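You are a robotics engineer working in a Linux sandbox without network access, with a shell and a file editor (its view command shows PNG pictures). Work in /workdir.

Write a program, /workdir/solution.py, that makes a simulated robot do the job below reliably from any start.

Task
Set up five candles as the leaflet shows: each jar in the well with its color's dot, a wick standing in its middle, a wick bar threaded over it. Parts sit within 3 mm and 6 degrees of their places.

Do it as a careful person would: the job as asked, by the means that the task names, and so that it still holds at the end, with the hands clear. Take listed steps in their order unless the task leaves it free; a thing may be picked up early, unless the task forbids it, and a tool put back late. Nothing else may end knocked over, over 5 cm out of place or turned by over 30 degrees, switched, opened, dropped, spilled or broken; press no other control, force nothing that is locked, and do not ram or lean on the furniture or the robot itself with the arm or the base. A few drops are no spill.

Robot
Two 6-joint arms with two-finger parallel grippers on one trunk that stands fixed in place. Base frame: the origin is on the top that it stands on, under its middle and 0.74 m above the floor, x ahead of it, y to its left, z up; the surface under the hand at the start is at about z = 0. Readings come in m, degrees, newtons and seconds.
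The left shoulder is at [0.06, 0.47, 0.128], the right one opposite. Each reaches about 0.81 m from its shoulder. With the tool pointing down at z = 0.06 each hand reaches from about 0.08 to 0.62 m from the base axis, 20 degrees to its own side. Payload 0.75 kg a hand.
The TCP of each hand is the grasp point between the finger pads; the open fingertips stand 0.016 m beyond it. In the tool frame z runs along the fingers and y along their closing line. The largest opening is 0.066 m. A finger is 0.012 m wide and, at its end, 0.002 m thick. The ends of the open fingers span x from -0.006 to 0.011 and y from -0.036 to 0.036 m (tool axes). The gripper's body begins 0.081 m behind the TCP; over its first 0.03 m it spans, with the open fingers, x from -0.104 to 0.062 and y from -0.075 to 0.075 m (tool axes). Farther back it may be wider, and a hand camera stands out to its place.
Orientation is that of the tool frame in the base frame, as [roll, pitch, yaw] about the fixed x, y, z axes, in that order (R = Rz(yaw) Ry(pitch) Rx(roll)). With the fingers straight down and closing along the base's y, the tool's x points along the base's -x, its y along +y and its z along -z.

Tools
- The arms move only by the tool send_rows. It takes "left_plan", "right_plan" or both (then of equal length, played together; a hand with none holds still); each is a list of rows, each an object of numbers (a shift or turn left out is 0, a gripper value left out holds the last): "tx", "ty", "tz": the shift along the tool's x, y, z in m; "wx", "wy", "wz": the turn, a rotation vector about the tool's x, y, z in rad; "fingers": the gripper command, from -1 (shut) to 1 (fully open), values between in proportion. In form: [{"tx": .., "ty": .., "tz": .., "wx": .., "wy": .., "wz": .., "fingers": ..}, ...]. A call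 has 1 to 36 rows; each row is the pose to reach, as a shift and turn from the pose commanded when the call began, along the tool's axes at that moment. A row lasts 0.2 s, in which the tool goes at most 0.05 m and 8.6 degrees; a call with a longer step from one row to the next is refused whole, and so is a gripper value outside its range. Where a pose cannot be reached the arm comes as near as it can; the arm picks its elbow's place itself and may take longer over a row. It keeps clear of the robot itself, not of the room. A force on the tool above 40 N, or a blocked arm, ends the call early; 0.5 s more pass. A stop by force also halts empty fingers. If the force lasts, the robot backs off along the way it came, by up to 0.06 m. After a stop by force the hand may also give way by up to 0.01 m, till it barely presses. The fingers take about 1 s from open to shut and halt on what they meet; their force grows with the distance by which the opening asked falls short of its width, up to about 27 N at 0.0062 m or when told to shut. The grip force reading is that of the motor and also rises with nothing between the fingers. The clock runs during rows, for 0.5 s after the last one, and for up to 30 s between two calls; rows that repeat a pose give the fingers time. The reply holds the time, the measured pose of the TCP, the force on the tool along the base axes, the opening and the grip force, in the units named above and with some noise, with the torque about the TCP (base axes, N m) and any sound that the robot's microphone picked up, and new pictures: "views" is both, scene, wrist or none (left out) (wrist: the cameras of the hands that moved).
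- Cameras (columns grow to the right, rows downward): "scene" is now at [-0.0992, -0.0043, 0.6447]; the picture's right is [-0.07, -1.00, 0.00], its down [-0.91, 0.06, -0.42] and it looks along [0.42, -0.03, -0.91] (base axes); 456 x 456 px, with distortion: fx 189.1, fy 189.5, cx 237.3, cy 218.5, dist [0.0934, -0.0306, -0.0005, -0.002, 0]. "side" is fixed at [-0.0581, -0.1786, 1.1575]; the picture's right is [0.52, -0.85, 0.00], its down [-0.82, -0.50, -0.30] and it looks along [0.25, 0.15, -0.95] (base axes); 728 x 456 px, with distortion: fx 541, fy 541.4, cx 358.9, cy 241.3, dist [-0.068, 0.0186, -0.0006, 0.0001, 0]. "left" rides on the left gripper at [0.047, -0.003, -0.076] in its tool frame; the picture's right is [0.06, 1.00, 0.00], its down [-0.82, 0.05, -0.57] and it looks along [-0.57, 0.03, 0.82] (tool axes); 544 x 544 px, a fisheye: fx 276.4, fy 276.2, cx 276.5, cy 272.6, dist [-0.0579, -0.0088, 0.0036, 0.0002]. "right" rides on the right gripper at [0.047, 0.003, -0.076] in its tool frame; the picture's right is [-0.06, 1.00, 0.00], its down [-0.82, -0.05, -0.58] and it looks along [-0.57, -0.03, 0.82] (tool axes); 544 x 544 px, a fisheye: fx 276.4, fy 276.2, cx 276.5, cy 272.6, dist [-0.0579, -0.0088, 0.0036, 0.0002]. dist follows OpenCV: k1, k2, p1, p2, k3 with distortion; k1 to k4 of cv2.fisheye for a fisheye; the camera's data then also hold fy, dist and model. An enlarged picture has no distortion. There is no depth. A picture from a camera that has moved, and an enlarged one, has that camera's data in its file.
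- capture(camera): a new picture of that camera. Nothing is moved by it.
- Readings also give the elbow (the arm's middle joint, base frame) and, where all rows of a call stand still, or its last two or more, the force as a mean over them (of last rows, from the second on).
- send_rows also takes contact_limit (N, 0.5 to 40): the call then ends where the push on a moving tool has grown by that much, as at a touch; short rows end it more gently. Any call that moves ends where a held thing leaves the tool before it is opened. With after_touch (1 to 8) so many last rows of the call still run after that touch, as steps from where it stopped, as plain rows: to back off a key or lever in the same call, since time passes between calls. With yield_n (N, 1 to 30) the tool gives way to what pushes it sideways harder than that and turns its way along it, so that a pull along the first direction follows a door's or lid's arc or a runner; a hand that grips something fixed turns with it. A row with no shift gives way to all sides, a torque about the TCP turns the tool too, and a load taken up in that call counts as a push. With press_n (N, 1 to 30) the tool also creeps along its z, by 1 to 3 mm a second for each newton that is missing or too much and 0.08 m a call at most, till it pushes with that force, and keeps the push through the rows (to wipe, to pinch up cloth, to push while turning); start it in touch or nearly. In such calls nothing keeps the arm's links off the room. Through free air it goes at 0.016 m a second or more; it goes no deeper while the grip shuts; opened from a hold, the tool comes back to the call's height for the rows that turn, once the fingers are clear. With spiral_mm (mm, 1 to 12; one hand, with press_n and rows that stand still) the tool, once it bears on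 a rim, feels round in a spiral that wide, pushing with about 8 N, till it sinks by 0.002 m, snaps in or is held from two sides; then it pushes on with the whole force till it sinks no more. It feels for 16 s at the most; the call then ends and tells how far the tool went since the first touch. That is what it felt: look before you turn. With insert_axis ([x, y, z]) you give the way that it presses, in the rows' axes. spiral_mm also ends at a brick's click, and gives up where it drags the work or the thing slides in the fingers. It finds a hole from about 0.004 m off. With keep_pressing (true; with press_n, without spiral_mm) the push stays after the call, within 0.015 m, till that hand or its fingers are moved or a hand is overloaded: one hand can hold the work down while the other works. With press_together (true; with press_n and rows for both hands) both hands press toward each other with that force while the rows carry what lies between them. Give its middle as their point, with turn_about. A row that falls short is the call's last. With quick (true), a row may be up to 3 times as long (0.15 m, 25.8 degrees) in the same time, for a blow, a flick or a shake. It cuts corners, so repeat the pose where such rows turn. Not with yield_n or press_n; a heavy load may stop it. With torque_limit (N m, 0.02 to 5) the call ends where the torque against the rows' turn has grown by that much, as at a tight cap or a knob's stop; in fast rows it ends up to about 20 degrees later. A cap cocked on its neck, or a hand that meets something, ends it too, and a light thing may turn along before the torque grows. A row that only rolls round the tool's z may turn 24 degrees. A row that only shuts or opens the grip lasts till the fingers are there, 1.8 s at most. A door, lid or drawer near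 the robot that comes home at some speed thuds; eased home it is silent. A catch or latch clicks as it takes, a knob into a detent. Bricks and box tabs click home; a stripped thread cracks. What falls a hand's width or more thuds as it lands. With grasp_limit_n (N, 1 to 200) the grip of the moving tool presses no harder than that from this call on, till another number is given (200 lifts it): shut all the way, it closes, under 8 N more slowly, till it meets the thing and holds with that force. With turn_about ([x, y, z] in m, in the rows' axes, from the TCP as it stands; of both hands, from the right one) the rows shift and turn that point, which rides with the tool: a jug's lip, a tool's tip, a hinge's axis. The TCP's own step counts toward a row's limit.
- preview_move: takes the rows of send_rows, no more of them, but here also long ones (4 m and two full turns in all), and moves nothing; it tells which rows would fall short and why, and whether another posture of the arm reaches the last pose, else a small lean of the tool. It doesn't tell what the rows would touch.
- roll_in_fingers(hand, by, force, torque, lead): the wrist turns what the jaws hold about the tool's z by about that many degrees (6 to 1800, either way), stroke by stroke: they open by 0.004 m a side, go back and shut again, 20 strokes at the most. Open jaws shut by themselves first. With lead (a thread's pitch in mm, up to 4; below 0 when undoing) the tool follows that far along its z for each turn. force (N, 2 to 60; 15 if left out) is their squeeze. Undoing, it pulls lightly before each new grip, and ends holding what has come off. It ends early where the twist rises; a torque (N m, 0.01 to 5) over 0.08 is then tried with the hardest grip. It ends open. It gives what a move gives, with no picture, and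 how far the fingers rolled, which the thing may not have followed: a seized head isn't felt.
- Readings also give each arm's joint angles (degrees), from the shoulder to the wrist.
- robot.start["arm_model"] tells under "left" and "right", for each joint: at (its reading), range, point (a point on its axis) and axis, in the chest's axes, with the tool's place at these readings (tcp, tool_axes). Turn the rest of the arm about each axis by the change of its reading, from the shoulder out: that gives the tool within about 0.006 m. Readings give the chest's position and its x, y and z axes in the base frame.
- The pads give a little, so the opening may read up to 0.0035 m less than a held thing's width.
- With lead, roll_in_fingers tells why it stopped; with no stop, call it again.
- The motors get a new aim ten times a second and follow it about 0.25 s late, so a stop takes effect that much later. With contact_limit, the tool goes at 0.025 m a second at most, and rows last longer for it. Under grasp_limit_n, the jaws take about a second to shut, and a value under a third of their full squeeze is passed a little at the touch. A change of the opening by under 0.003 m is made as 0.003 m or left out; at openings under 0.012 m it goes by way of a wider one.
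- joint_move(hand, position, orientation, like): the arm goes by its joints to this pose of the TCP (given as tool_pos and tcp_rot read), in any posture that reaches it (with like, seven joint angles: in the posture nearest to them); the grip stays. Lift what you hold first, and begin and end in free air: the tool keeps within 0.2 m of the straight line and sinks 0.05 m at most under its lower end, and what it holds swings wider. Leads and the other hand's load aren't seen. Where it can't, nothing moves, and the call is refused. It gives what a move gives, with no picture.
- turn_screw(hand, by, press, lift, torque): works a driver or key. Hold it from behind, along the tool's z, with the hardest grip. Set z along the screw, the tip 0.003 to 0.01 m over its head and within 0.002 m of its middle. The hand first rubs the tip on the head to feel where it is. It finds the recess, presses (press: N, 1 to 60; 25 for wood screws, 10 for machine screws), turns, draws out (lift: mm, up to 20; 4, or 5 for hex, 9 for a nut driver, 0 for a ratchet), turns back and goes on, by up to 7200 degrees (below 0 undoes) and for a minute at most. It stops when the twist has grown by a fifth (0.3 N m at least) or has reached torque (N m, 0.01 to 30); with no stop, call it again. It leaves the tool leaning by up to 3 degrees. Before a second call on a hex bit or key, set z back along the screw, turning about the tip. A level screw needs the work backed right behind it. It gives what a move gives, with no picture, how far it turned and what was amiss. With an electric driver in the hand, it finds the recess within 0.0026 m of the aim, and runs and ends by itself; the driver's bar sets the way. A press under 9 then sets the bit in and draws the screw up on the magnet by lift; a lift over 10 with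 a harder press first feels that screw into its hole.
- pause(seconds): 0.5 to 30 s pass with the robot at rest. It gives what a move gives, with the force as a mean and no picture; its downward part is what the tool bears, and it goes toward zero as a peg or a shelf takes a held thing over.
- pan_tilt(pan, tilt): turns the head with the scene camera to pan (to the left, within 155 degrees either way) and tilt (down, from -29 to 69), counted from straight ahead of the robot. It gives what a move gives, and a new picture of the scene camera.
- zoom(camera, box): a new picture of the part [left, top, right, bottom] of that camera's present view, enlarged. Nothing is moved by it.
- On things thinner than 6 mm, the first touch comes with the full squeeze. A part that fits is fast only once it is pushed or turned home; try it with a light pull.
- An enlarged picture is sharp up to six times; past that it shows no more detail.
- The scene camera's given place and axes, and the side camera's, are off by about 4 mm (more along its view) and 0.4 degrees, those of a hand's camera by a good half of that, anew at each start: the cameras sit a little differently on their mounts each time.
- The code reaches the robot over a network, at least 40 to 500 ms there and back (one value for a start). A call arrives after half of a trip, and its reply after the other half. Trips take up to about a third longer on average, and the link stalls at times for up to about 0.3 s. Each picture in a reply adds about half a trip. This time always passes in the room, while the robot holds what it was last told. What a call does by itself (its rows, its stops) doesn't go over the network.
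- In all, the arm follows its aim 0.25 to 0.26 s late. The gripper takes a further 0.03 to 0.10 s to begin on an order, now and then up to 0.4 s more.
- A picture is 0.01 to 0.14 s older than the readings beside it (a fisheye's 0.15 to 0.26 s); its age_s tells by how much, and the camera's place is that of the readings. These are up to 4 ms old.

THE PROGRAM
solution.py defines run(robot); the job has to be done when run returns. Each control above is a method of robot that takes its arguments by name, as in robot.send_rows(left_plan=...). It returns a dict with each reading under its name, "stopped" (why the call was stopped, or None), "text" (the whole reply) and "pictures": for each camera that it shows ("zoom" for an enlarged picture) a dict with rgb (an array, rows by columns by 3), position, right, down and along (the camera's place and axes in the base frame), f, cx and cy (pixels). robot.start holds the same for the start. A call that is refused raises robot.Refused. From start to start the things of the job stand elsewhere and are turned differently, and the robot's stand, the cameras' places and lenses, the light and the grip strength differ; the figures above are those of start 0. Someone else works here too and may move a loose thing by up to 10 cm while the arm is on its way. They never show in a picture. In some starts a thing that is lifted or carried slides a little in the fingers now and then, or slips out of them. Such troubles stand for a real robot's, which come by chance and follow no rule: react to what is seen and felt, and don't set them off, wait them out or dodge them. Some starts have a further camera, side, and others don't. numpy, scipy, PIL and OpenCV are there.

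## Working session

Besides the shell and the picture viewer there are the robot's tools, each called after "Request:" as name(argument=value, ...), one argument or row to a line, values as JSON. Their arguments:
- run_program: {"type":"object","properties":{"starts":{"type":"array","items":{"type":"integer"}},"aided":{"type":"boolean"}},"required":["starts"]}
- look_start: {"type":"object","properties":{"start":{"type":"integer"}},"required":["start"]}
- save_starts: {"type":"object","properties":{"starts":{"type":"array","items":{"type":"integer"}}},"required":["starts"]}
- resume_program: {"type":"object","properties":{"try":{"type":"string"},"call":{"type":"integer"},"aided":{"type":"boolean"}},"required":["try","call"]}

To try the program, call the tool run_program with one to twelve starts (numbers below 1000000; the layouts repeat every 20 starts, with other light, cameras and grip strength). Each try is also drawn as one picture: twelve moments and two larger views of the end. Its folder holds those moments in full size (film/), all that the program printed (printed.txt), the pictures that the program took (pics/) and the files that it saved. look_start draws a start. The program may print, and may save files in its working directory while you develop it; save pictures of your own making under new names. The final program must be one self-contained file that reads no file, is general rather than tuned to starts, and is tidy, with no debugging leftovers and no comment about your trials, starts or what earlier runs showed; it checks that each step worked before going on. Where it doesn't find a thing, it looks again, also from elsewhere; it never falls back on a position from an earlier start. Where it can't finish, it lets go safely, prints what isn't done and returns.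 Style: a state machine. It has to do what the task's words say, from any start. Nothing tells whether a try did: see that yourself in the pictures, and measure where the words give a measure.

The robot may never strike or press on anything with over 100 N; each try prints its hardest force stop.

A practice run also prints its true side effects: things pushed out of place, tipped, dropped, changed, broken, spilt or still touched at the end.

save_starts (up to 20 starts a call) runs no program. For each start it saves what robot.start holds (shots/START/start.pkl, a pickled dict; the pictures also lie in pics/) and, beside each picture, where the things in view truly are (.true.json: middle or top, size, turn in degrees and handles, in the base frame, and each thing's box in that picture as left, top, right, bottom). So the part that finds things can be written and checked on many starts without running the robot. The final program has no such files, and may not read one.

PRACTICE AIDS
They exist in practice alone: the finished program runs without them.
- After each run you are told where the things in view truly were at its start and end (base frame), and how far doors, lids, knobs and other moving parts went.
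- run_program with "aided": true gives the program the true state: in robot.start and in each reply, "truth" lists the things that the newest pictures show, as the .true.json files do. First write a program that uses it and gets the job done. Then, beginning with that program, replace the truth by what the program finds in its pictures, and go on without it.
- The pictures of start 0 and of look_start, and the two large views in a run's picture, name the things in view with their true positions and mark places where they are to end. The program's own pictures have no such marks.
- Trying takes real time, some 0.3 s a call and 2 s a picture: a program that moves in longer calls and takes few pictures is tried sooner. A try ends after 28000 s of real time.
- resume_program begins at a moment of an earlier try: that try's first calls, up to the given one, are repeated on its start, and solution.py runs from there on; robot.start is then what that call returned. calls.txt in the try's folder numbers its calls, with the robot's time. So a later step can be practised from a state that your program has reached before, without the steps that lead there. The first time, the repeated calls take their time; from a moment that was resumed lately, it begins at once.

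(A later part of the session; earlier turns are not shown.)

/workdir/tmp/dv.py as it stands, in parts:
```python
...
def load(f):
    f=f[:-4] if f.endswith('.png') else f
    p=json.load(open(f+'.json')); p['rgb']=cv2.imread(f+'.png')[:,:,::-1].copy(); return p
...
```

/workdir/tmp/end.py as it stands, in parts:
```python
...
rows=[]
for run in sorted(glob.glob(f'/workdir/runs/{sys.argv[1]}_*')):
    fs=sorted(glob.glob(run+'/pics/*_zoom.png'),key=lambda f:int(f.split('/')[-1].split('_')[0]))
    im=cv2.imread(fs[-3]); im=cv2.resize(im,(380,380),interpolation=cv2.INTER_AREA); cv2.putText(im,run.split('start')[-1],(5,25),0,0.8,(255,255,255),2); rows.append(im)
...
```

View /workdir/tmp/a.png

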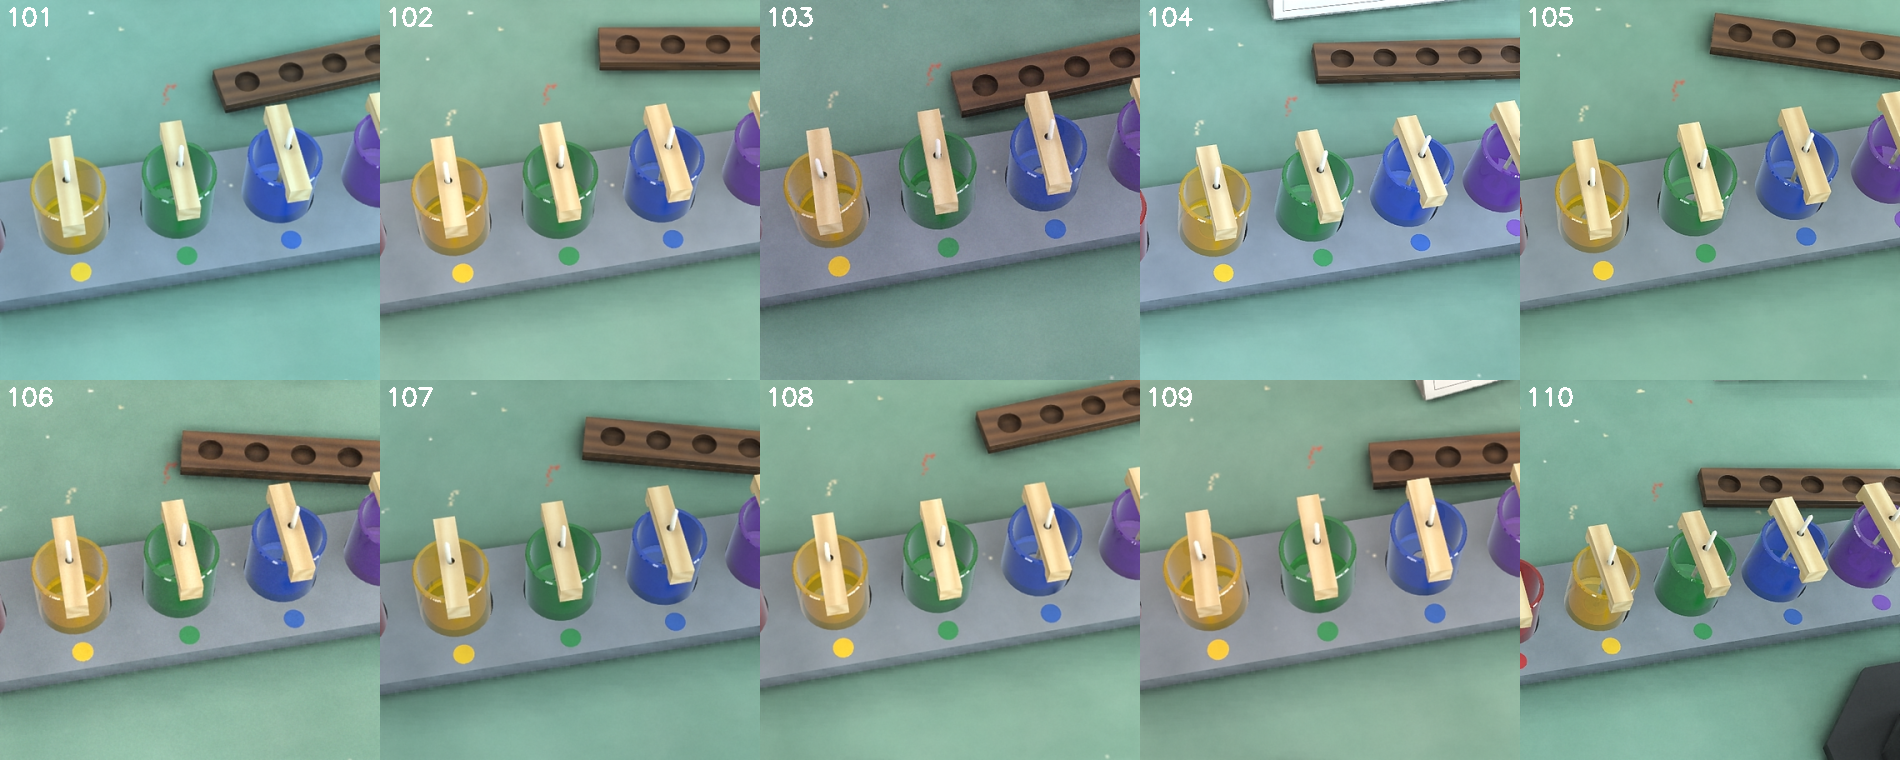

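View /workdir/runs/040_start109/film.png

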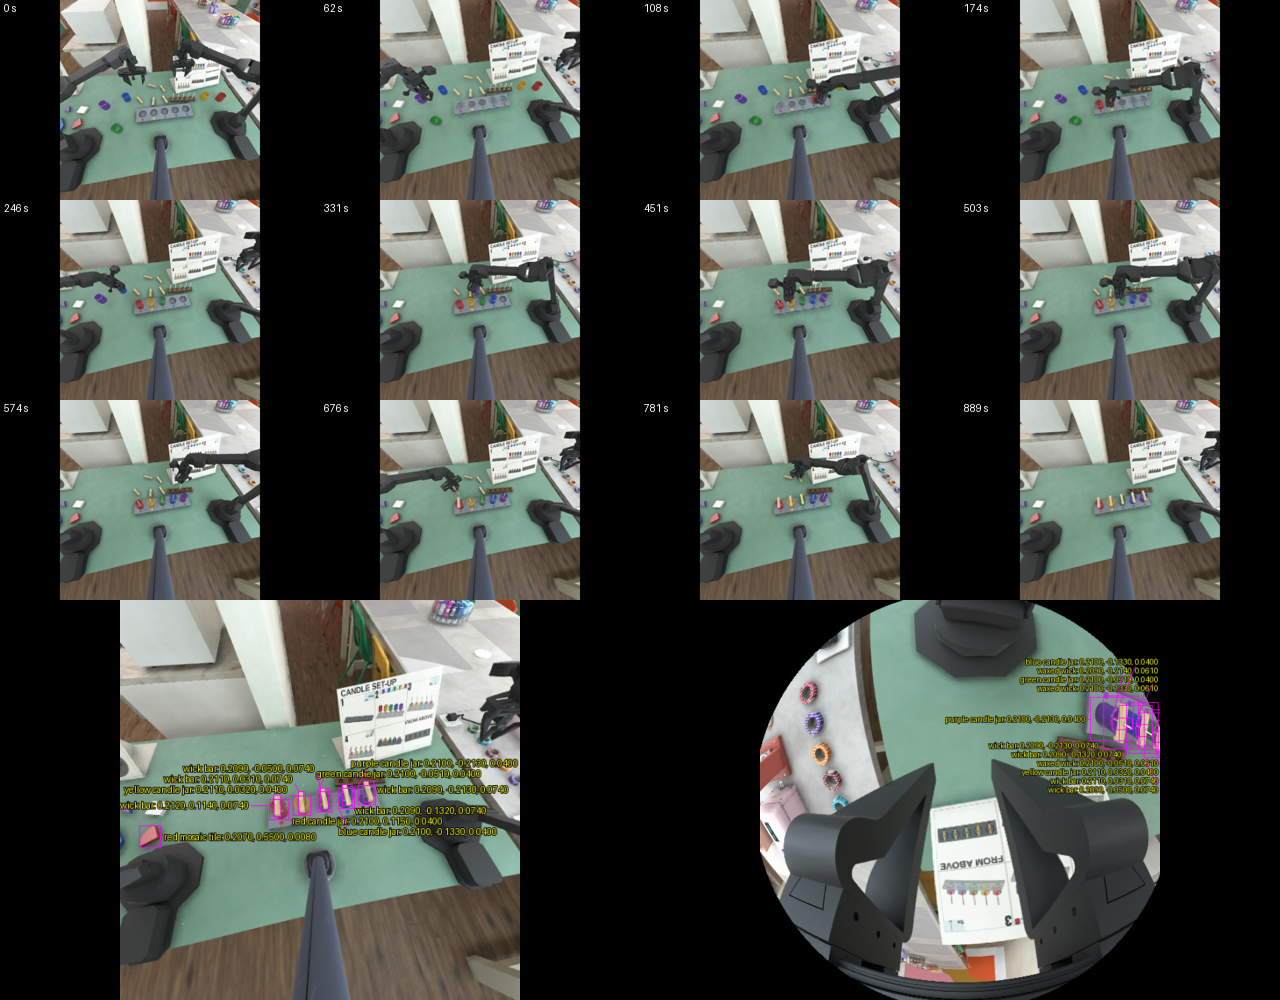

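Request:
run_program(
  starts=[111,112,113,114,115,116,117,118,119,120],
)

```text
start 111: the program ran to its end; ended at 1094 s after 547 calls; force stops 0; side effects: none; picture: runs/041_start111/film.png
truly, at the start (base frame, m): red candle jar middle [0.259, -0.5, 0.031], turned -47.0 degrees; waxed wick middle [0.365, -0.265, 0.051], turned -89.0 degrees; wick bar middle [0.518, 0.078, 0.008], turned 23.0 degrees; yellow candle jar middle [0.321, -0.625, 0.031], turned 64.0 degrees; waxed wick middle [0.365, -0.305, 0.051], turned -89.0 degrees; wick bar middle [0.436, -0.123, 0.008], turned 148.0 degrees; green candle jar middle [0.22, 0.094, 0.031], turned 111.0 degrees; waxed wick middle [0.366, -0.345, 0.051], turned -89.0 degrees; wick bar middle [0.359, -0.091, 0.008], turned 78.0 degrees; blue candle jar middle [0.316, 0.079, 0.031], turned -64.0 degrees; waxed wick middle [0.367, -0.385, 0.051], turned -89.0 degrees; wick bar middle [0.528, -0.085, 0.008], turned -149.0 degrees; purple candle jar middle [0.267, 0.241, 0.031], turned 169.0 degrees; waxed wick middle [0.368, -0.425, 0.051], turned -89.0 degrees; wick bar middle [0.469, -0.212, 0.008], turned -23.0 degrees; pouring slate middle [0.254, -0.2, 0.009], turned -90.0 degrees
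truly, at the end (base frame, m): red candle jar middle [0.26, -0.036, 0.04], turned 13.0 degrees; waxed wick middle [0.26, -0.035, 0.061], turned -105.0 degrees; wick bar middle [0.261, -0.363, 0.074], turned -180.0 degrees; yellow candle jar middle [0.26, -0.117, 0.04], turned 154.0 degrees; waxed wick middle [0.26, -0.118, 0.061], turned -104.0 degrees; wick bar middle [0.261, -0.2, 0.074], turned -180.0 degrees; green candle jar middle [0.261, -0.199, 0.04], turned 96.0 degrees; waxed wick middle [0.26, -0.2, 0.061], turned -103.0 degrees; wick bar middle [0.26, -0.036, 0.074], turned 0.0 degrees; blue candle jar middle [0.261, -0.281, 0.04], turned -79.0 degrees; waxed wick middle [0.261, -0.282, 0.061], turned -106.0 degrees; wick bar middle [0.261, -0.282, 0.074], turned -180.0 degrees; purple candle jar middle [0.26, -0.364, 0.04], turned 94.0 degrees; waxed wick middle [0.261, -0.363, 0.061], turned -43.0 degrees; wick bar middle [0.261, -0.117, 0.074], turned 0.0 degrees; blue mosaic tile middle [0.26, 0.5, 0.008], turned -10.0 degrees
check: the wick is not in its place
All five candles are set up.

start 112: the program ran to its end; ended at 929 s after 589 calls; force stops 0; side effects: none; picture: runs/041_start112/film.png
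truly, at the start (base frame, m): red candle jar middle [0.356, -0.431, 0.031], turned -41.0 degrees; waxed wick middle [0.348, -0.167, 0.051], turned -85.0 degrees; wick bar middle [0.386, 0.1, 0.008], turned 10.0 degrees; yellow candle jar middle [0.212, -0.561, 0.031], turned -36.0 degrees; waxed wick middle [0.352, -0.207, 0.051], turned -85.0 degrees; wick bar middle [0.478, 0.034, 0.008], turned -174.0 degrees; green candle jar middle [0.145, 0.13, 0.031], turned -85.0 degrees; waxed wick middle [0.356, -0.247, 0.051], turned -85.0 degrees; wick bar middle [0.426, -0.097, 0.008], turned 32.0 degrees; blue candle jar middle [0.365, 0.21, 0.031], turned -66.0 degrees; waxed wick middle [0.36, -0.287, 0.051], turned -85.0 degrees; wick bar middle [0.478, -0.016, 0.008], turned 21.0 degrees; purple candle jar middle [0.398, 0.365, 0.031], turned 87.0 degrees; waxed wick middle [0.363, -0.326, 0.051], turned -85.0 degrees; wick bar middle [0.555, 0.109, 0.008], turned -60.0 degrees; wick holder middle [0.356, -0.247, 0.006], turned -85.0 degrees
truly, at the end (base frame, m): red candle jar middle [0.26, 0.065, 0.04], turned 18.0 degrees; waxed wick middle [0.26, -0.017, 0.061], turned -105.0 degrees; wick bar middle [0.26, 0.064, 0.074], turned 0.0 degrees; yellow candle jar middle [0.26, -0.017, 0.04], turned 54.0 degrees; waxed wick middle [0.259, -0.1, 0.061], turned -105.0 degrees; wick bar middle [0.26, -0.264, 0.074], turned 0.0 degrees; green candle jar middle [0.26, -0.101, 0.04], turned -98.0 degrees; waxed wick middle [0.261, -0.182, 0.061], turned -104.0 degrees; wick bar middle [0.26, -0.017, 0.074], turned 0.0 degrees; blue candle jar middle [0.261, -0.181, 0.04], turned -126.0 degrees; waxed wick middle [0.26, -0.264, 0.061], turned -74.0 degrees;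 wick bar middle [0.259, -0.099, 0.074], turned 0.0 degrees; purple candle jar middle [0.26, -0.264, 0.04], turned -3.0 degrees; wick bar middle [0.262, -0.182, 0.074], turned 180.0 degrees; red mosaic tile middle [0.257, 0.5, 0.008], turned -65.0 degrees; blue mosaic tile middle [0.26, 0.6, 0.008], turned -10.0 degrees
All five candles are set up.

start 113: the program ran to its end; ended at 951 s after 527 calls; force stops 0; side effects: none; picture: runs/041_start113/film.png
truly, at the start (base frame, m): red candle jar middle [0.169, -0.37, 0.031], turned -140.0 degrees; waxed wick middle [0.358, -0.151, 0.051], turned -92.0 degrees; wick bar middle [0.485, 0.072, 0.008], turned -107.0 degrees; yellow candle jar middle [0.405, -0.48, 0.031], turned -13.0 degrees; waxed wick middle [0.357, -0.191, 0.051], turned -92.0 degrees; wick bar middle [0.463, -0.166, 0.008], turned -66.0 degrees; green candle jar middle [0.119, 0.139, 0.031], turned -58.0 degrees; waxed wick middle [0.355, -0.231, 0.051], turned -92.0 degrees; wick bar middle [0.328, 0.213, 0.008], turned -175.0 degrees; blue candle jar middle [0.525, 0.253, 0.031], turned -111.0 degrees; waxed wick middle [0.354, -0.271, 0.051], turned -92.0 degrees; wick bar middle [0.414, -0.023, 0.008], turned 173.0 degrees; purple candle jar middle [0.245, 0.32, 0.031], turned 109.0 degrees; waxed wick middle [0.352, -0.311, 0.051], turned -92.0 degrees; wick bar middle [0.41, 0.179, 0.008], turned 121.0 degrees; leaflet middle [0.607, -0.415, 0.133], turned -90.0 degrees
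truly, at the end (base frame, m): red candle jar middle [0.26, 0.065, 0.04], turned -126.0 degrees; waxed wick middle [0.26, -0.018, 0.061], turned -104.0 degrees; wick bar middle [0.26, -0.263, 0.074], turned 180.0 degrees; yellow candle jar middle [0.26, -0.017, 0.04], turned 46.0 degrees; waxed wick middle [0.261, -0.1, 0.061], turned -133.0 degrees; wick bar middle [0.259, -0.017, 0.074], turned -180.0 degrees; green candle jar middle [0.261, -0.099, 0.04], turned -89.0 degrees; waxed wick middle [0.26, -0.181, 0.061], turned -104.0 degrees; wick bar middle [0.259, -0.181, 0.074], turned 0.0 degrees; blue candle jar middle [0.26, -0.181, 0.04], turned 159.0 degrees; waxed wick middle [0.261, -0.264, 0.061], turned -74.0 degrees; wick bar middle [0.26, -0.099, 0.074], turned 180.0 degrees; purple candle jar middle [0.261, -0.264, 0.04], turned 35.0 degrees; waxed wick middle [0.259, 0.064, 0.061], turned -76.0 degrees; wick bar middle [0.261, 0.064, 0.074], turned -180.0 degrees; red mosaic tile middle [0.257, 0.5, 0.008], turned -65.0 degrees
All five candles are set up.

start 114: the program ran to its end; ended at 1057 s after 534 calls; force stops 0; side effects: none; picture: runs/041_start114/film.png
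truly, at the start (base frame, m): red candle jar middle [0.255, -0.567, 0.031], turned 92.0 degrees; waxed wick middle [0.347, -0.254, 0.051], turned -102.0 degrees; wick bar middle [0.374, 0.212, 0.008], turned -141.0 degrees; yellow candle jar middle [0.226, -0.479, 0.031], turned 160.0 degrees; waxed wick middle [0.339, -0.293, 0.051], turned -102.0 degrees; wick bar middle [0.429, -0.178, 0.008], turned -30.0 degrees; green candle jar middle [0.276, 0.144, 0.031], turned -49.0 degrees; waxed wick middle [0.331, -0.332, 0.051], turned -102.0 degrees; wick bar middle [0.393, 0.133, 0.008], turned -36.0 degrees; blue candle jar middle [0.314, -0.028, 0.031], turned -113.0 degrees; waxed wick middle [0.323, -0.371, 0.051], turned -102.0 degrees; wick bar middle [0.327, -0.1, 0.008], turned -4.0 degrees; purple candle jar middle [0.157, 0.286, 0.031], turned 7.0 degrees; waxed wick middle [0.315, -0.41, 0.051], turned -102.0 degrees; wick bar middle [0.419, -0.011, 0.008], turned -92.0 degrees; leaflet middle [0.53, -0.497, 0.133], turned -82.0 degrees
truly, at the end (base frame, m): red candle jar middle [0.21, 0.015, 0.04], turned -162.0 degrees; waxed wick middle [0.211, -0.068, 0.061], turned -88.0 degrees; wick bar middle [0.21, -0.313, 0.074], turned 0.0 degrees; yellow candle jar middle [0.21, -0.068, 0.04], turned -124.0 degrees; waxed wick middle [0.211, -0.149, 0.061], turned -104.0 degrees; wick bar middle [0.21, -0.149, 0.074], turned 0.0 degrees; green candle jar middle [0.211, -0.15, 0.04], turned -46.0 degrees; waxed wick middle [0.21, -0.23, 0.061], turned -104.0 degrees; wick bar middle [0.209, 0.014, 0.074], turned 0.0 degrees; blue candle jar middle [0.21, -0.231, 0.04], turned -113.0 degrees; waxed wick middle [0.21, -0.313, 0.061], turned -75.0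 degrees; wick bar middle [0.211, -0.068, 0.074], turned 0.0 degrees; purple candle jar middle [0.21, -0.313, 0.04], turned -7.0 degrees; waxed wick middle [0.21, 0.015, 0.061], turned -76.0 degrees; wick bar middle [0.21, -0.231, 0.074], turned -180.0 degrees; red mosaic tile middle [0.207, 0.45, 0.008], turned -65.0 degrees
All five candles are set up.

start 115: the program ran to its end; ended at 871 s after 489 calls; force stops 0; side effects: none; picture: runs/041_start115/film.png
truly, at the start (base frame, m): red candle jar middle [0.42, -0.541, 0.031], turned 44.0 degrees; waxed wick middle [0.414, -0.208, 0.051], turned -107.0 degrees; wick bar middle [0.461, 0.183, 0.008], turned -61.0 degrees; yellow candle jar middle [0.323, -0.472, 0.031], turned -17.0 degrees; waxed wick middle [0.403, -0.246, 0.051], turned -107.0 degrees; wick bar middle [0.443, 0.028, 0.008], turned -154.0 degrees; green candle jar middle [0.368, 0.302, 0.031], turned 116.0 degrees; waxed wick middle [0.391, -0.284, 0.051], turned -107.0 degrees; wick bar middle [0.415, 0.107, 0.008], turned 21.0 degrees; blue candle jar middle [0.337, 0.186, 0.031], turned -113.0 degrees; waxed wick middle [0.379, -0.323, 0.051], turned -107.0 degrees; wick bar middle [0.395, -0.044, 0.008], turned -17.0 degrees; purple candle jar middle [0.127, 0.228, 0.031], turned -49.0 degrees; waxed wick middle [0.368, -0.361, 0.051], turned -107.0 degrees; wick bar middle [0.399, -0.129, 0.008], turned -148.0 degrees; pouring slate middle [0.254, -0.1, 0.009], turned -90.0 degrees
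truly, at the end (base frame, m): red candle jar middle [0.26, 0.065, 0.04], turned 134.0 degrees; waxed wick middle [0.26, -0.017, 0.061], turned -104.0 degrees; wick bar middle [0.26, 0.065, 0.074], turned 0.0 degrees; yellow candle jar middle [0.26, -0.017, 0.04], turned 44.0 degrees; waxed wick middle [0.261, -0.101, 0.061], turned -104.0 degrees; wick bar middle [0.26, -0.181, 0.074], turned -180.0 degrees; green candle jar middle [0.261, -0.1, 0.04], turned 72.0 degrees; waxed wick middle [0.26, -0.183, 0.061], turned -104.0 degrees; wick bar middle [0.262, -0.263, 0.074], turned -180.0 degrees; blue candle jar middle [0.26, -0.183, 0.04], turned -143.0 degrees; waxed wick middle [0.26, -0.263, 0.061], turned -91.0 degrees; wick bar middle [0.261, -0.099, 0.074], turned 0.0 degrees; purple candle jar middle [0.26, -0.263, 0.04], turned -95.0 degrees; waxed wick middle [0.26, 0.064, 0.061], turned -76.0 degrees; wick bar middle [0.259, -0.017, 0.074], turned -180.0 degrees; red mosaic tile middle [0.257, 0.5, 0.008], turned -65.0 degrees
All five candles are set up.

start 116: the program ran to its end; ended at 902 s after 514 calls; force stops 0; side effects: none; picture: runs/041_start116/film.png
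truly, at the start (base frame, m): red candle jar middle [0.279, -0.425, 0.031], turned -51.0 degrees; waxed wick middle [0.37, -0.258, 0.051], turned -75.0 degrees; wick bar middle [0.387, 0.117, 0.008], turned -102.0 degrees; yellow candle jar middle [0.347, -0.51, 0.031], turned -176.0 degrees; waxed wick middle [0.381, -0.296, 0.051], turned -75.0 degrees; wick bar middle [0.453, -0.173, 0.008], turned -19.0 degrees; green candle jar middle [0.264, 0.136, 0.031], turned 93.0 degrees; waxed wick middle [0.392, -0.335, 0.051], turned -75.0 degrees; wick bar middle [0.348, -0.131, 0.008], turned 65.0 degrees; blue candle jar middle [0.147, 0.16, 0.031], turned -88.0 degrees; waxed wick middle [0.402, -0.374, 0.051], turned -75.0 degrees; wick bar middle [0.388, -0.063, 0.008], turned 4.0 degrees; purple candle jar middle [0.467, 0.304, 0.031], turned 48.0 degrees; waxed wick middle [0.413, -0.412, 0.051], turned -75.0 degrees; wick bar middle [0.378, 0.023, 0.008], turned 107.0 degrees; wick holder middle [0.392, -0.335, 0.006], turned -75.0 degrees
truly, at the end (base frame, m): red candle jar middle [0.26, 0.015, 0.04], turned 8.0 degrees; waxed wick middle [0.259, 0.014, 0.061], turned -88.0 degrees; wick bar middle [0.261, -0.231, 0.074], turned -180.0 degrees; yellow candle jar middle [0.26, -0.067, 0.04], turned -101.0 degrees; waxed wick middle [0.26, -0.067, 0.061], turned -90.0 degrees; wick bar middle [0.261, -0.068, 0.074], turned 0.0 degrees; green candle jar middle [0.26, -0.149, 0.04], turned 93.0 degrees; waxed wick middle [0.26, -0.149, 0.061], turned -91.0 degrees; wick bar middle [0.261, -0.314, 0.074], turned 0.0 degrees; blue candle jar middle [0.26, -0.231, 0.04], turned -133.0 degrees; waxed wick middle [0.26, -0.314, 0.061], turned -75.0 degrees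; wick bar middle [0.26, -0.15, 0.074], turned 0.0 degrees; purple candle jar middle [0.26, -0.314, 0.04], turned -15.0 degrees; waxed wick middle [0.26, -0.231, 0.061], turned 15.0 degrees; wick bar middle [0.26, 0.014, 0.074], turned 180.0 degrees; blue mosaic tile middle [0.26, 0.55, 0.008], turned -10.0 degrees
All five candles are set up.

start 117: the program ran to its end; ended at 934 s after 587 calls; force stops 0; side effects: none; picture: runs/041_start117/film.png
truly, at the start (base frame, m): red candle jar middle [0.392, -0.522, 0.031], turned -73.0 degrees; waxed wick middle [0.384, -0.254, 0.051], turned -75.0 degrees; wick bar middle [0.368, 0.043, 0.008], turned 92.0 degrees; yellow candle jar middle [0.199, -0.438, 0.031], turned -53.0 degrees; waxed wick middle [0.394, -0.292, 0.051], turned -75.0 degrees; wick bar middle [0.504, 0.036, 0.008], turned 20.0 degrees; green candle jar middle [0.256, 0.172, 0.031], turned 2.0 degrees; waxed wick middle [0.405, -0.331, 0.051], turned -75.0 degrees; wick bar middle [0.418, -0.054, 0.008], turned 6.0 degrees; blue candle jar middle [0.121, 0.028, 0.031], turned -73.0 degrees; waxed wick middle [0.415, -0.369, 0.051], turned -75.0 degrees; wick bar middle [0.399, -0.102, 0.008], turned 4.0 degrees; purple candle jar middle [0.342, 0.26, 0.031], turned 43.0 degrees; waxed wick middle [0.426, -0.408, 0.051], turned -75.0 degrees; wick bar middle [0.434, -0.16, 0.008], turned -155.0 degrees; leaflet middle [0.581, -0.453, 0.133], turned -90.0 degrees
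truly, at the end (base frame, m): red candle jar middle [0.26, 0.013, 0.04], turned 2.0 degrees; waxed wick middle [0.26, 0.014, 0.061], turned -91.0 degrees; wick bar middle [0.261, 0.013, 0.074], turned -180.0 degrees; yellow candle jar middle [0.261, -0.067, 0.04], turned 13.0 degrees; waxed wick middle [0.261, -0.068, 0.061], turned -104.0 degrees; wick bar middle [0.26, -0.313, 0.074], turned 0.0 degrees; green candle jar middle [0.26, -0.151, 0.04], turned -28.0 degrees; waxed wick middle [0.26, -0.151, 0.061], turned -90.0 degrees; wick bar middle [0.26, -0.231, 0.074], turned 0.0 degrees; blue candle jar middle [0.261, -0.232, 0.04], turned -74.0 degrees; waxed wick middle [0.26, -0.314, 0.061], turned -90.0 degrees; wick bar middle [0.261, -0.15, 0.074], turned 0.0 degrees; purple candle jar middle [0.261, -0.314, 0.04], turned -40.0 degrees; waxed wick middle [0.26, -0.232, 0.061], turned 16.0 degrees; wick bar middle [0.26, -0.068, 0.074], turned -180.0 degrees; red mosaic tile middle [0.257, 0.45, 0.008], turned -65.0 degrees
carry: stopped in row 6 (right hand): the held thing left the tool; the commanded pose is now the measured one
carry: stopped in row 5 (left hand): the held thing left the tool; the commanded pose is now the measured one
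check: the wick is not in its place
All five candles are set up.

start 118: the program ran to its end; ended at 894 s after 486 calls; force stops 0; side effects: none; picture: runs/041_start118/film.png
truly, at the start (base frame, m): red candle jar middle [0.401, -0.403, 0.031], turned -107.0 degrees; waxed wick middle [0.376, -0.167, 0.051], turned -100.0 degrees; wick bar middle [0.377, 0.131, 0.008], turned -5.0 degrees; yellow candle jar middle [0.313, -0.493, 0.031], turned 120.0 degrees; waxed wick middle [0.369, -0.206, 0.051], turned -100.0 degrees; wick bar middle [0.434, 0.05, 0.008], turned -163.0 degrees; green candle jar middle [0.143, 0.322, 0.031], turned -22.0 degrees; waxed wick middle [0.363, -0.246, 0.051], turned -100.0 degrees; wick bar middle [0.187, 0.178, 0.008], turned -8.0 degrees; blue candle jar middle [0.066, 0.12, 0.031], turned 64.0 degrees; waxed wick middle [0.356, -0.285, 0.051], turned -100.0 degrees; wick bar middle [0.474, -0.115, 0.008], turned 45.0 degrees; purple candle jar middle [0.388, 0.305, 0.031], turned 19.0 degrees; waxed wick middle [0.35, -0.325, 0.051], turned -100.0 degrees; wick bar middle [0.368, -0.064, 0.008], turned -129.0 degrees; wick holder middle [0.363, -0.246, 0.006], turned -100.0 degrees
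truly, at the end (base frame, m): red candle jar middle [0.21, 0.065, 0.04], turned -62.0 degrees; waxed wick middle [0.21, -0.017, 0.061], turned -89.0 degrees; wick bar middle [0.21, 0.064, 0.074], turned 0.0 degrees; yellow candle jar middle [0.21, -0.017, 0.04], turned -165.0 degrees; waxed wick middle [0.21, -0.101, 0.061], turned -89.0 degrees; wick bar middle [0.209, -0.181, 0.074], turned -180.0 degrees; green candle jar middle [0.21, -0.101, 0.04], turned -37.0 degrees; waxed wick middle [0.21, -0.182, 0.061], turned -104.0 degrees; wick bar middle [0.21, -0.264, 0.074], turned 180.0 degrees; blue candle jar middle [0.21, -0.181, 0.04], turned -12.0 degrees; waxed wick middle [0.209, -0.264, 0.061], turned -75.0 degrees; wick bar middle [0.21, -0.099, 0.074], turned 0.0 degrees; purple candle jar middle [0.21, -0.263, 0.04], turned -11.0 degrees; waxed wick middle [0.21, 0.064, 0.061], turned -76.0 degrees; wick bar middle [0.21, -0.017, 0.074], turned -180.0 degrees; red mosaic tile middle [0.207, 0.5, 0.008], turned -65.0 degrees
All five candles are set up.

start 119: the program ran to its end; ended at 962 s after 579 calls; force stops 0; side effects: none; picture: runs/041_start119/film.png
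truly, at the start (base frame, m): red candle jar middle [0.083, -0.309, 0.031], turned -136.0 degrees; waxed wick middle [0.336, -0.146, 0.051], turned -80.0 degrees; wick bar middle [0.304, 0.194, 0.008], turned 43.0 degrees; yellow candle jar middle [0.247, -0.451, 0.031], turned 72.0 degrees; waxed wick middle [0.343, -0.185, 0.051], turned -80.0 degrees; wick bar middle [0.511, 0.17, 0.008], turned 105.0 degrees; green candle jar middle [0.152, 0.255, 0.031], turned -128.0 degrees; waxed wick middle [0.35, -0.225, 0.051], turned -80.0 degrees; wick bar middle [0.316, 0.074, 0.008], turned -20.0 degrees; blue candle jar middle [0.252, 0.324, 0.031], turned 113.0 degrees; waxed wick middle [0.357, -0.264, 0.051], turned -80.0 degrees; wick bar middle [0.335, -0.004, 0.008], turned 4.0 degrees; purple candle jar middle [0.343, 0.364, 0.031], turned -108.0 degrees; waxed wick middle [0.363, -0.303, 0.051], turned -80.0 degrees; wick bar middle [0.326, -0.056, 0.008], turned 1.0 degrees; pouring slate middle [0.204, -0.1, 0.009], turned -90.0 degrees
truly, at the end (base frame, m): red candle jar middle [0.21, 0.064, 0.04], turned -150.0 degrees; waxed wick middle [0.211, -0.018, 0.061], turned -89.0 degrees; wick bar middle [0.211, -0.264, 0.074], turned -180.0 degrees; yellow candle jar middle [0.211, -0.017, 0.04], turned 111.0 degrees; waxed wick middle [0.21, -0.101, 0.061], turned -89.0 degrees; wick bar middle [0.211, -0.182, 0.074], turned 0.0 degrees; green candle jar middle [0.21, -0.1, 0.04], turned -144.0 degrees; waxed wick middle [0.21, -0.182, 0.061], turned -104.0 degrees; wick bar middle [0.209, 0.064, 0.074], turned 0.0 degrees; blue candle jar middle [0.21, -0.183, 0.04], turned 51.0 degrees; waxed wick middle [0.21, -0.264, 0.061], turned -59.0 degrees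; wick bar middle [0.21, -0.1, 0.074], turned 0.0 degrees; purple candle jar middle [0.21, -0.264, 0.04], turned -108.0 degrees; wick bar middle [0.211, -0.017, 0.074], turned 0.0 degrees; red mosaic tile middle [0.207, 0.5, 0.008], turned -65.0 degrees; white mosaic tile middle [0.31, 0.5, 0.008], turned -105.0 degrees
All five candles are set up.

start 120: the program ran to its end; ended at 931 s after 499 calls; force stops 0; side effects: none; picture: runs/041_start120/film.png
truly, at the start (base frame, m): red candle jar middle [0.394, -0.389, 0.031], turned 82.0 degrees; waxed wick middle [0.314, -0.097, 0.051], turned -86.0 degrees; wick bar middle [0.412, -0.128, 0.008], turned -133.0 degrees; yellow candle jar middle [0.334, -0.512, 0.031], turned 169.0 degrees; waxed wick middle [0.317, -0.137, 0.051], turned -86.0 degrees; wick bar middle [0.022, 0.228, 0.008], turned 32.0 degrees; green candle jar middle [0.16, 0.364, 0.031], turned -16.0 degrees; waxed wick middle [0.32, -0.177, 0.051], turned -86.0 degrees; wick bar middle [0.304, 0.117, 0.008], turned 100.0 degrees; blue candle jar middle [0.253, 0.213, 0.031], turned -61.0 degrees; waxed wick middle [0.323, -0.216, 0.051], turned -86.0 degrees; wick bar middle [0.379, 0.242, 0.008], turned 27.0 degrees; purple candle jar middle [0.437, 0.342, 0.031], turned 29.0 degrees; waxed wick middle [0.326, -0.256, 0.051], turned -86.0 degrees; wick bar middle [0.403, 0.029, 0.008], turned -59.0 degrees; leaflet middle [0.553, -0.418, 0.133], turned -92.0 degrees
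truly, at the end (base frame, m): red candle jar middle [0.21, 0.114, 0.04], turned 145.0 degrees; waxed wick middle [0.21, -0.051, 0.061], turned -90.0 degrees; wick bar middle [0.21, -0.051, 0.074], turned -180.0 degrees; yellow candle jar middle [0.21, 0.033, 0.04], turned -98.0 degrees; waxed wick middle [0.21, -0.132, 0.061], turned -104.0 degrees; wick bar middle [0.21, -0.133, 0.074], turned 180.0 degrees; green candle jar middle [0.21, -0.051, 0.04], turned -46.0 degrees; waxed wick middle [0.21, -0.213, 0.061], turned -76.0 degrees; wick bar middle [0.21, -0.213, 0.074], turned 0.0 degrees; blue candle jar middle [0.21, -0.132, 0.04], turned -77.0 degrees; waxed wick middle [0.211, 0.032, 0.061], turned -76.0 degrees; wick bar middle [0.21, 0.033, 0.074], turned 0.0 degrees; purple candle jar middle [0.21, -0.213, 0.04], turned -16.0 degrees; waxed wick middle [0.21, 0.113, 0.061], turned -76.0 degrees; wick bar middle [0.209, 0.114, 0.074], turned 0.0 degrees; red mosaic tile middle [0.207, 0.55, 0.008], turned -65.0 degrees
All five candles are set up.
```

```bash
cd /workdir && cat > tmp/end2.py <<'E'
import sys,glob,cv2,numpy as np
rows=[]
for run in sorted(glob.glob(f'/workdir/runs/{sys.argv[1]}_*')):
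    fs=sorted(glob.glob(run+'/pics/*_zoom.png'),key=lambda f:int(f.split('/')[-1].split('_')[0]))
    for f in (fs[-4],fs[-2]):
        im=cv2.imread(f); h=im.shape[0]; im=cv2.resize(im[int(h*.15):int(h*.8)],(470,305),interpolation=cv2.INTER_AREA); cv2.putText(im,run.split('start')[-1],(5,25),0,0.8,(255,255,255),2); rows.append(im)
cv2.imwrite('/workdir/tmp/a.png',np.vstack([np.hstack(rows[i:i+4]) for i in range(0,len(rows),4)]))
E
python3 tmp/end2.py 041; head -5 runs/041_start117/calls.txt | cut -c1-250; grep -n -i "left the tool\|thud\|sound" runs/04[01]*/calls.txt | cut -c1-260 | head
```

```text
1 0.1 s capture
2 0.2 s capture
3 1.0 s joint_move
4 4.4 s send_rows
5 6.8 s send_rows
```

View /workdir/tmp/a.png

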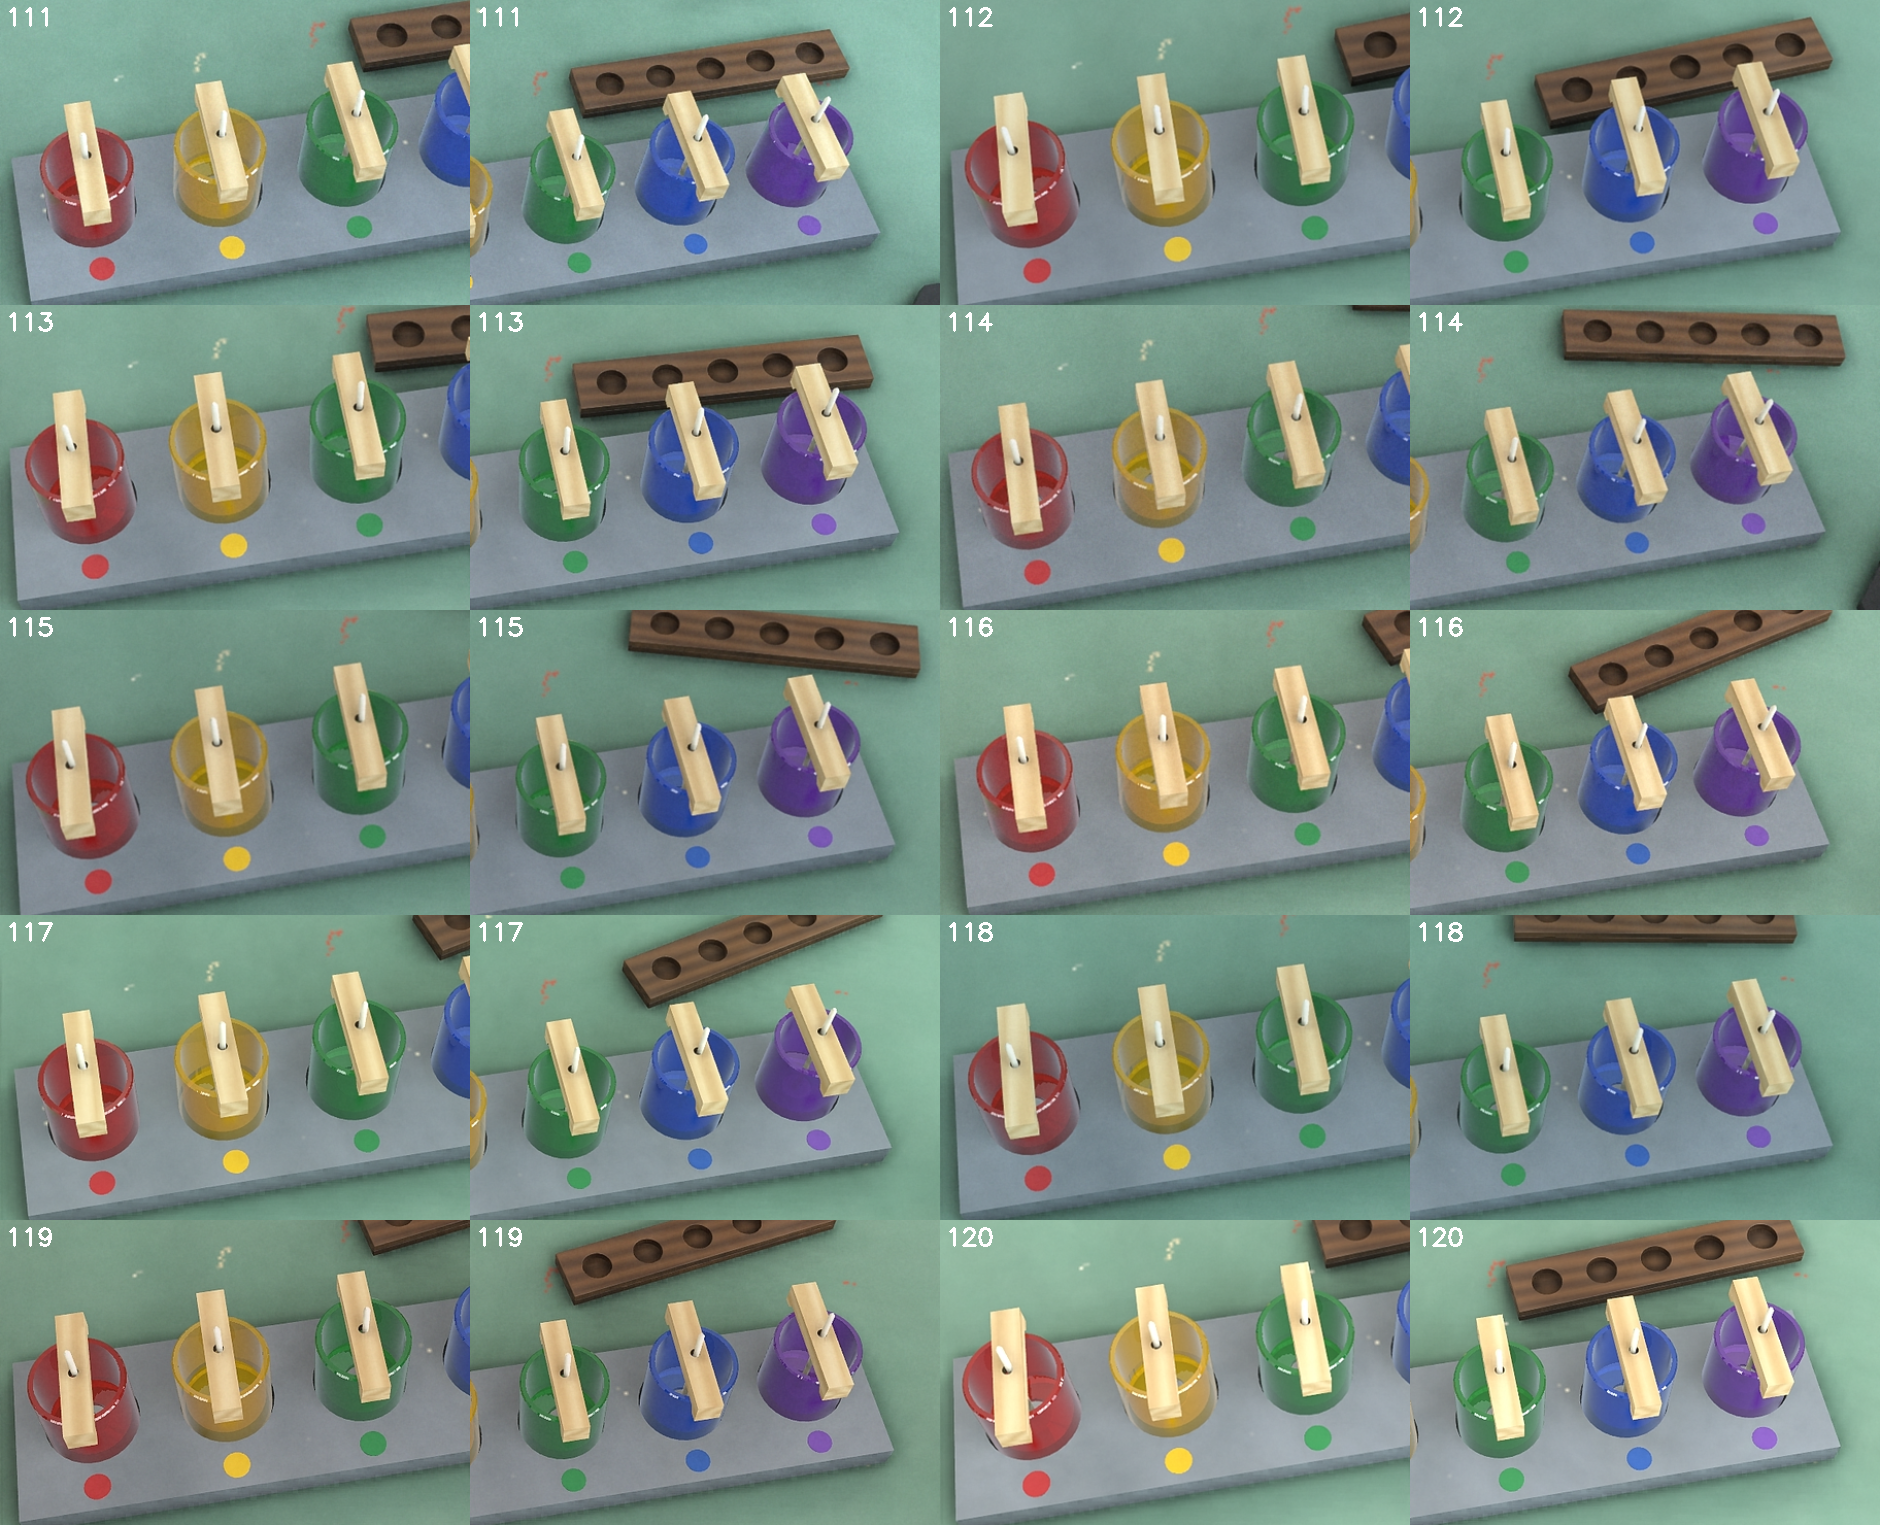

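```bash
cd /workdir && for r in runs/040_* runs/041_*; do echo -n "${r##*start}: "; ls $r/pics | grep "zoom.png" | cut -d_ -f1 | sort -n | tr '\n' ' '; echo; done; grep -n -v "capture\|send_rows$" runs/041_start117/calls.txt | cut -c1-120 | head -30
```

```text
101: 012 013 014 015 533 534 535 536 537 
102: 012 013 014 015 540 541 542 543 544 
103: 012 013 014 015 543 544 545 546 547 
104: 012 013 014 015 585 586 587 588 589 
105: 009 010 011 012 607 608 609 610 611 
106: 012 013 014 015 568 569 570 571 572 
107: 012 013 014 015 556 557 558 559 560 
108: 011 012 013 014 550 551 552 553 554 
109: 012 013 014 015 538 539 540 541 542 
110: 012 013 014 015 502 503 504 505 506 
111: 012 013 014 015 579 580 581 582 583 
112: 012 013 014 015 619 620 621 622 623 
113: 011 012 013 014 555 556 557 558 559 
114: 009 010 011 012 565 566 567 568 569 
115: 013 014 015 016 518 519 520 521 522 
116: 012 013 014 015 542 543 544 545 546 
117: 012 013 014 015 095 096 097 199 200 201 615 616 617 618 619 
118: 012 013 014 015 515 516 517 518 519 
119: 012 013 014 015 610 611 612 613 614 
120: 011 012 013 014 528 529 530 531 532 
3:3 1.0 s joint_move
7:7 9.2 s joint_move
9:9 14.1 s pan_tilt
10:10 15.1 s zoom
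11:11 16.3 s zoom
12:12 16.4 s zoom
13:13 16.4 s zoom
75:75 133.1 s joint_move
77:77 136.9 s zoom
78:78 137.1 s zoom
79:79 137.2 s zoom
169:169 284.6 s joint_move
172:172 290.1 s zoom
173:173 290.2 s zoom
174:174 290.2 s zoom
583:583 933.1 s zoom
584:584 933.3 s zoom
585:585 933.4 s zoom
586:586 933.5 s zoom
587:587 933.6 s zoom
```

```bash
cd /workdir && cat > tmp/m.py <<'E'
import sys,glob,cv2,numpy as np
run=sys.argv[1]; cols=int(sys.argv[2]); size=int(sys.argv[3]); rows=[]
for n in sys.argv[4:]:
    fs=glob.glob(f'/workdir/runs/{run}/pics/{int(n):03d}_*.png')
    if not fs: continue
    im=cv2.resize(cv2.imread(fs[0]),(size,size),interpolation=cv2.INTER_AREA); cv2.putText(im,fs[0].split('/')[-1][:-4],(5,22),0,0.7,(255,255,255),2); rows.append(im)
while len(rows)%cols: rows.append(rows[0]*0)
cv2.imwrite('/workdir/tmp/a.png',np.vstack([np.hstack(rows[i:i+cols]) for i in range(0,len(rows),cols)]))
E
python3 tmp/m.py 041_start117 4 400 88 89 90 91 97 193 194 195 196 199 200
```

```text
(no output)
```

View /workdir/tmp/a.png

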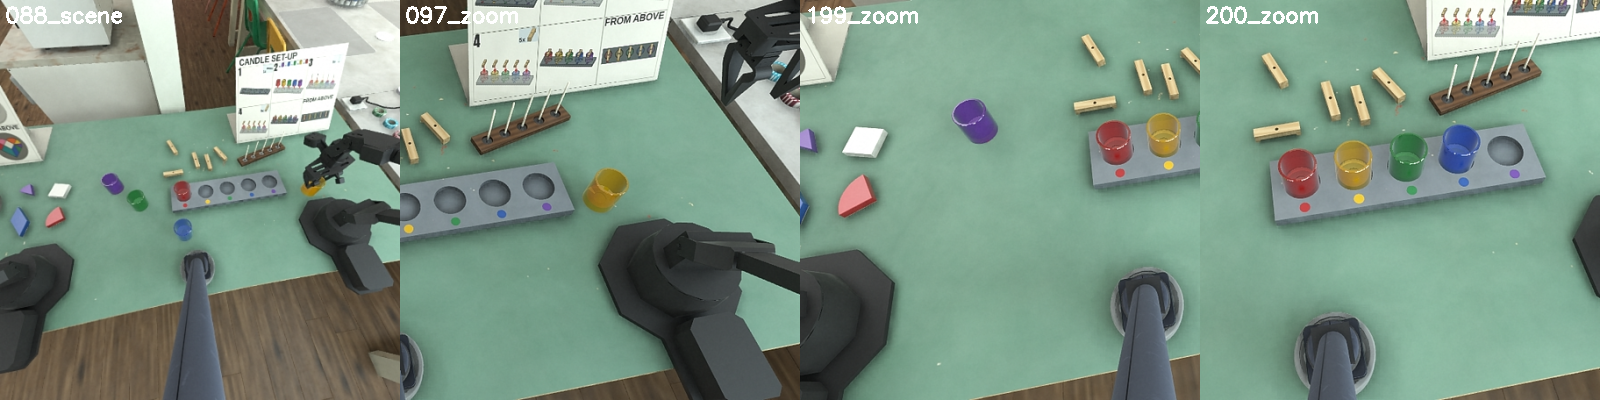

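```bash
cd /workdir && cat > tmp/d4.py <<'E'
import glob,json,cv2,numpy as np
rows=[]
for run in ('041_start111','041_start117'):
    for f in sorted(glob.glob(f'/workdir/runs/{run}/pics/*.json')):
        n=int(f.split('/')[-1][:3])
        if n<230 or not f.endswith(('left.json','right.json')): continue
        p=json.load(open(f))
        if abs(p['position'][2]-0.23)<0.02 and -0.995<p['along'][2]<-0.7 and 0.15<p['position'][0]<0.36: print(run,f.split('/')[-1],np.round(p['position'],3),np.round(p['along'],2))
E
python3 tmp/d4.py
```

```text
041_start111 243_right.json [ 0.353 -0.346  0.231] [ 0.19  0.52 -0.83]
041_start111 254_right.json [ 0.235 -0.151  0.242] [ 0.35  0.47 -0.81]
041_start111 268_right.json [ 0.235 -0.15   0.211] [ 0.35  0.46 -0.82]
041_start111 271_right.json [ 0.354 -0.387  0.231] [ 0.18  0.52 -0.83]
041_start111 280_right.json [ 0.236 -0.234  0.239] [ 0.34  0.47 -0.81]
041_start111 307_right.json [ 0.24  -0.231  0.212] [ 0.32  0.45 -0.83]
041_start111 310_right.json [ 0.344 -0.422  0.229] [ 0.31  0.45 -0.84]
041_start111 320_right.json [ 0.229 -0.31   0.241] [ 0.46  0.37 -0.81]
041_start111 343_right.json [ 0.234 -0.306  0.212] [ 0.44  0.35 -0.83]
041_start111 346_right.json [ 0.328 -0.426  0.228] [ 0.58 -0.05 -0.81]
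041_start111 355_right.json [ 0.224 -0.383  0.24 ] [ 0.53  0.23 -0.82]
041_start111 368_right.json [ 0.227 -0.38   0.214] [ 0.5   0.23 -0.84]
041_start111 370_right.json [ 0.232 -0.38   0.229] [ 0.54  0.24 -0.81]
041_start111 374_right.json [ 0.222 -0.37   0.239] [ 0.61  0.1  -0.78]
041_start111 385_right.json [ 0.211 -0.389  0.233] [ 0.64  0.31 -0.7 ]
041_start117 262_right.json [ 0.229 -0.044  0.248] [ 0.37  0.59 -0.72]
041_start117 286_right.json [ 0.246 -0.029  0.233] [ 0.22  0.51 -0.83]
041_start117 293_left.json [0.248 0.046 0.238] [ 0.21 -0.55 -0.81]
041_start117 303_left.json [0.241 0.07  0.232] [ 0.24 -0.67 -0.7 ]
041_start117 342_right.json [ 0.236 -0.111  0.246] [ 0.28  0.47 -0.84]
041_start117 357_right.json [ 0.237 -0.106  0.216] [ 0.28  0.44 -0.85]
041_start117 369_right.json [ 0.234 -0.192  0.246] [ 0.29  0.48 -0.82]
041_start117 384_right.json [ 0.235 -0.188  0.218] [ 0.29  0.44 -0.85]
041_start117 397_right.json [ 0.225 -0.265  0.248] [ 0.4   0.38 -0.84]
041_start117 444_right.json [ 0.226 -0.261  0.222] [ 0.38  0.34 -0.86]
041_start117 456_right.json [ 0.217 -0.335  0.246] [ 0.48  0.26 -0.84]
041_start117 468_right.json [ 0.224 -0.331  0.221] [ 0.44  0.23 -0.87]
041_start117 485_left.json [0.246 0.029 0.213] [ 0.59  0.04 -0.81]
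041_start117 515_right.json [ 0.247 -0.093  0.219] [ 0.51 -0.06 -0.86]
041_start117 541_right.json [ 0.247 -0.172  0.217] [ 0.52 -0.05 -0.85]
```

```bash
cd /workdir && python3 tmp/m.py 041_start111 4 450 368 370 374 376 && cp tmp/a.png tmp/b.png && python3 tmp/m.py 041_start117 4 450 284 286 293 295 && python3 -c "
import cv2,numpy as np
cv2.imwrite('tmp/a.png',np.vstack([cv2.imread('tmp/b.png'),cv2.imread('tmp/a.png')]))"
```

```text
(no output)
```

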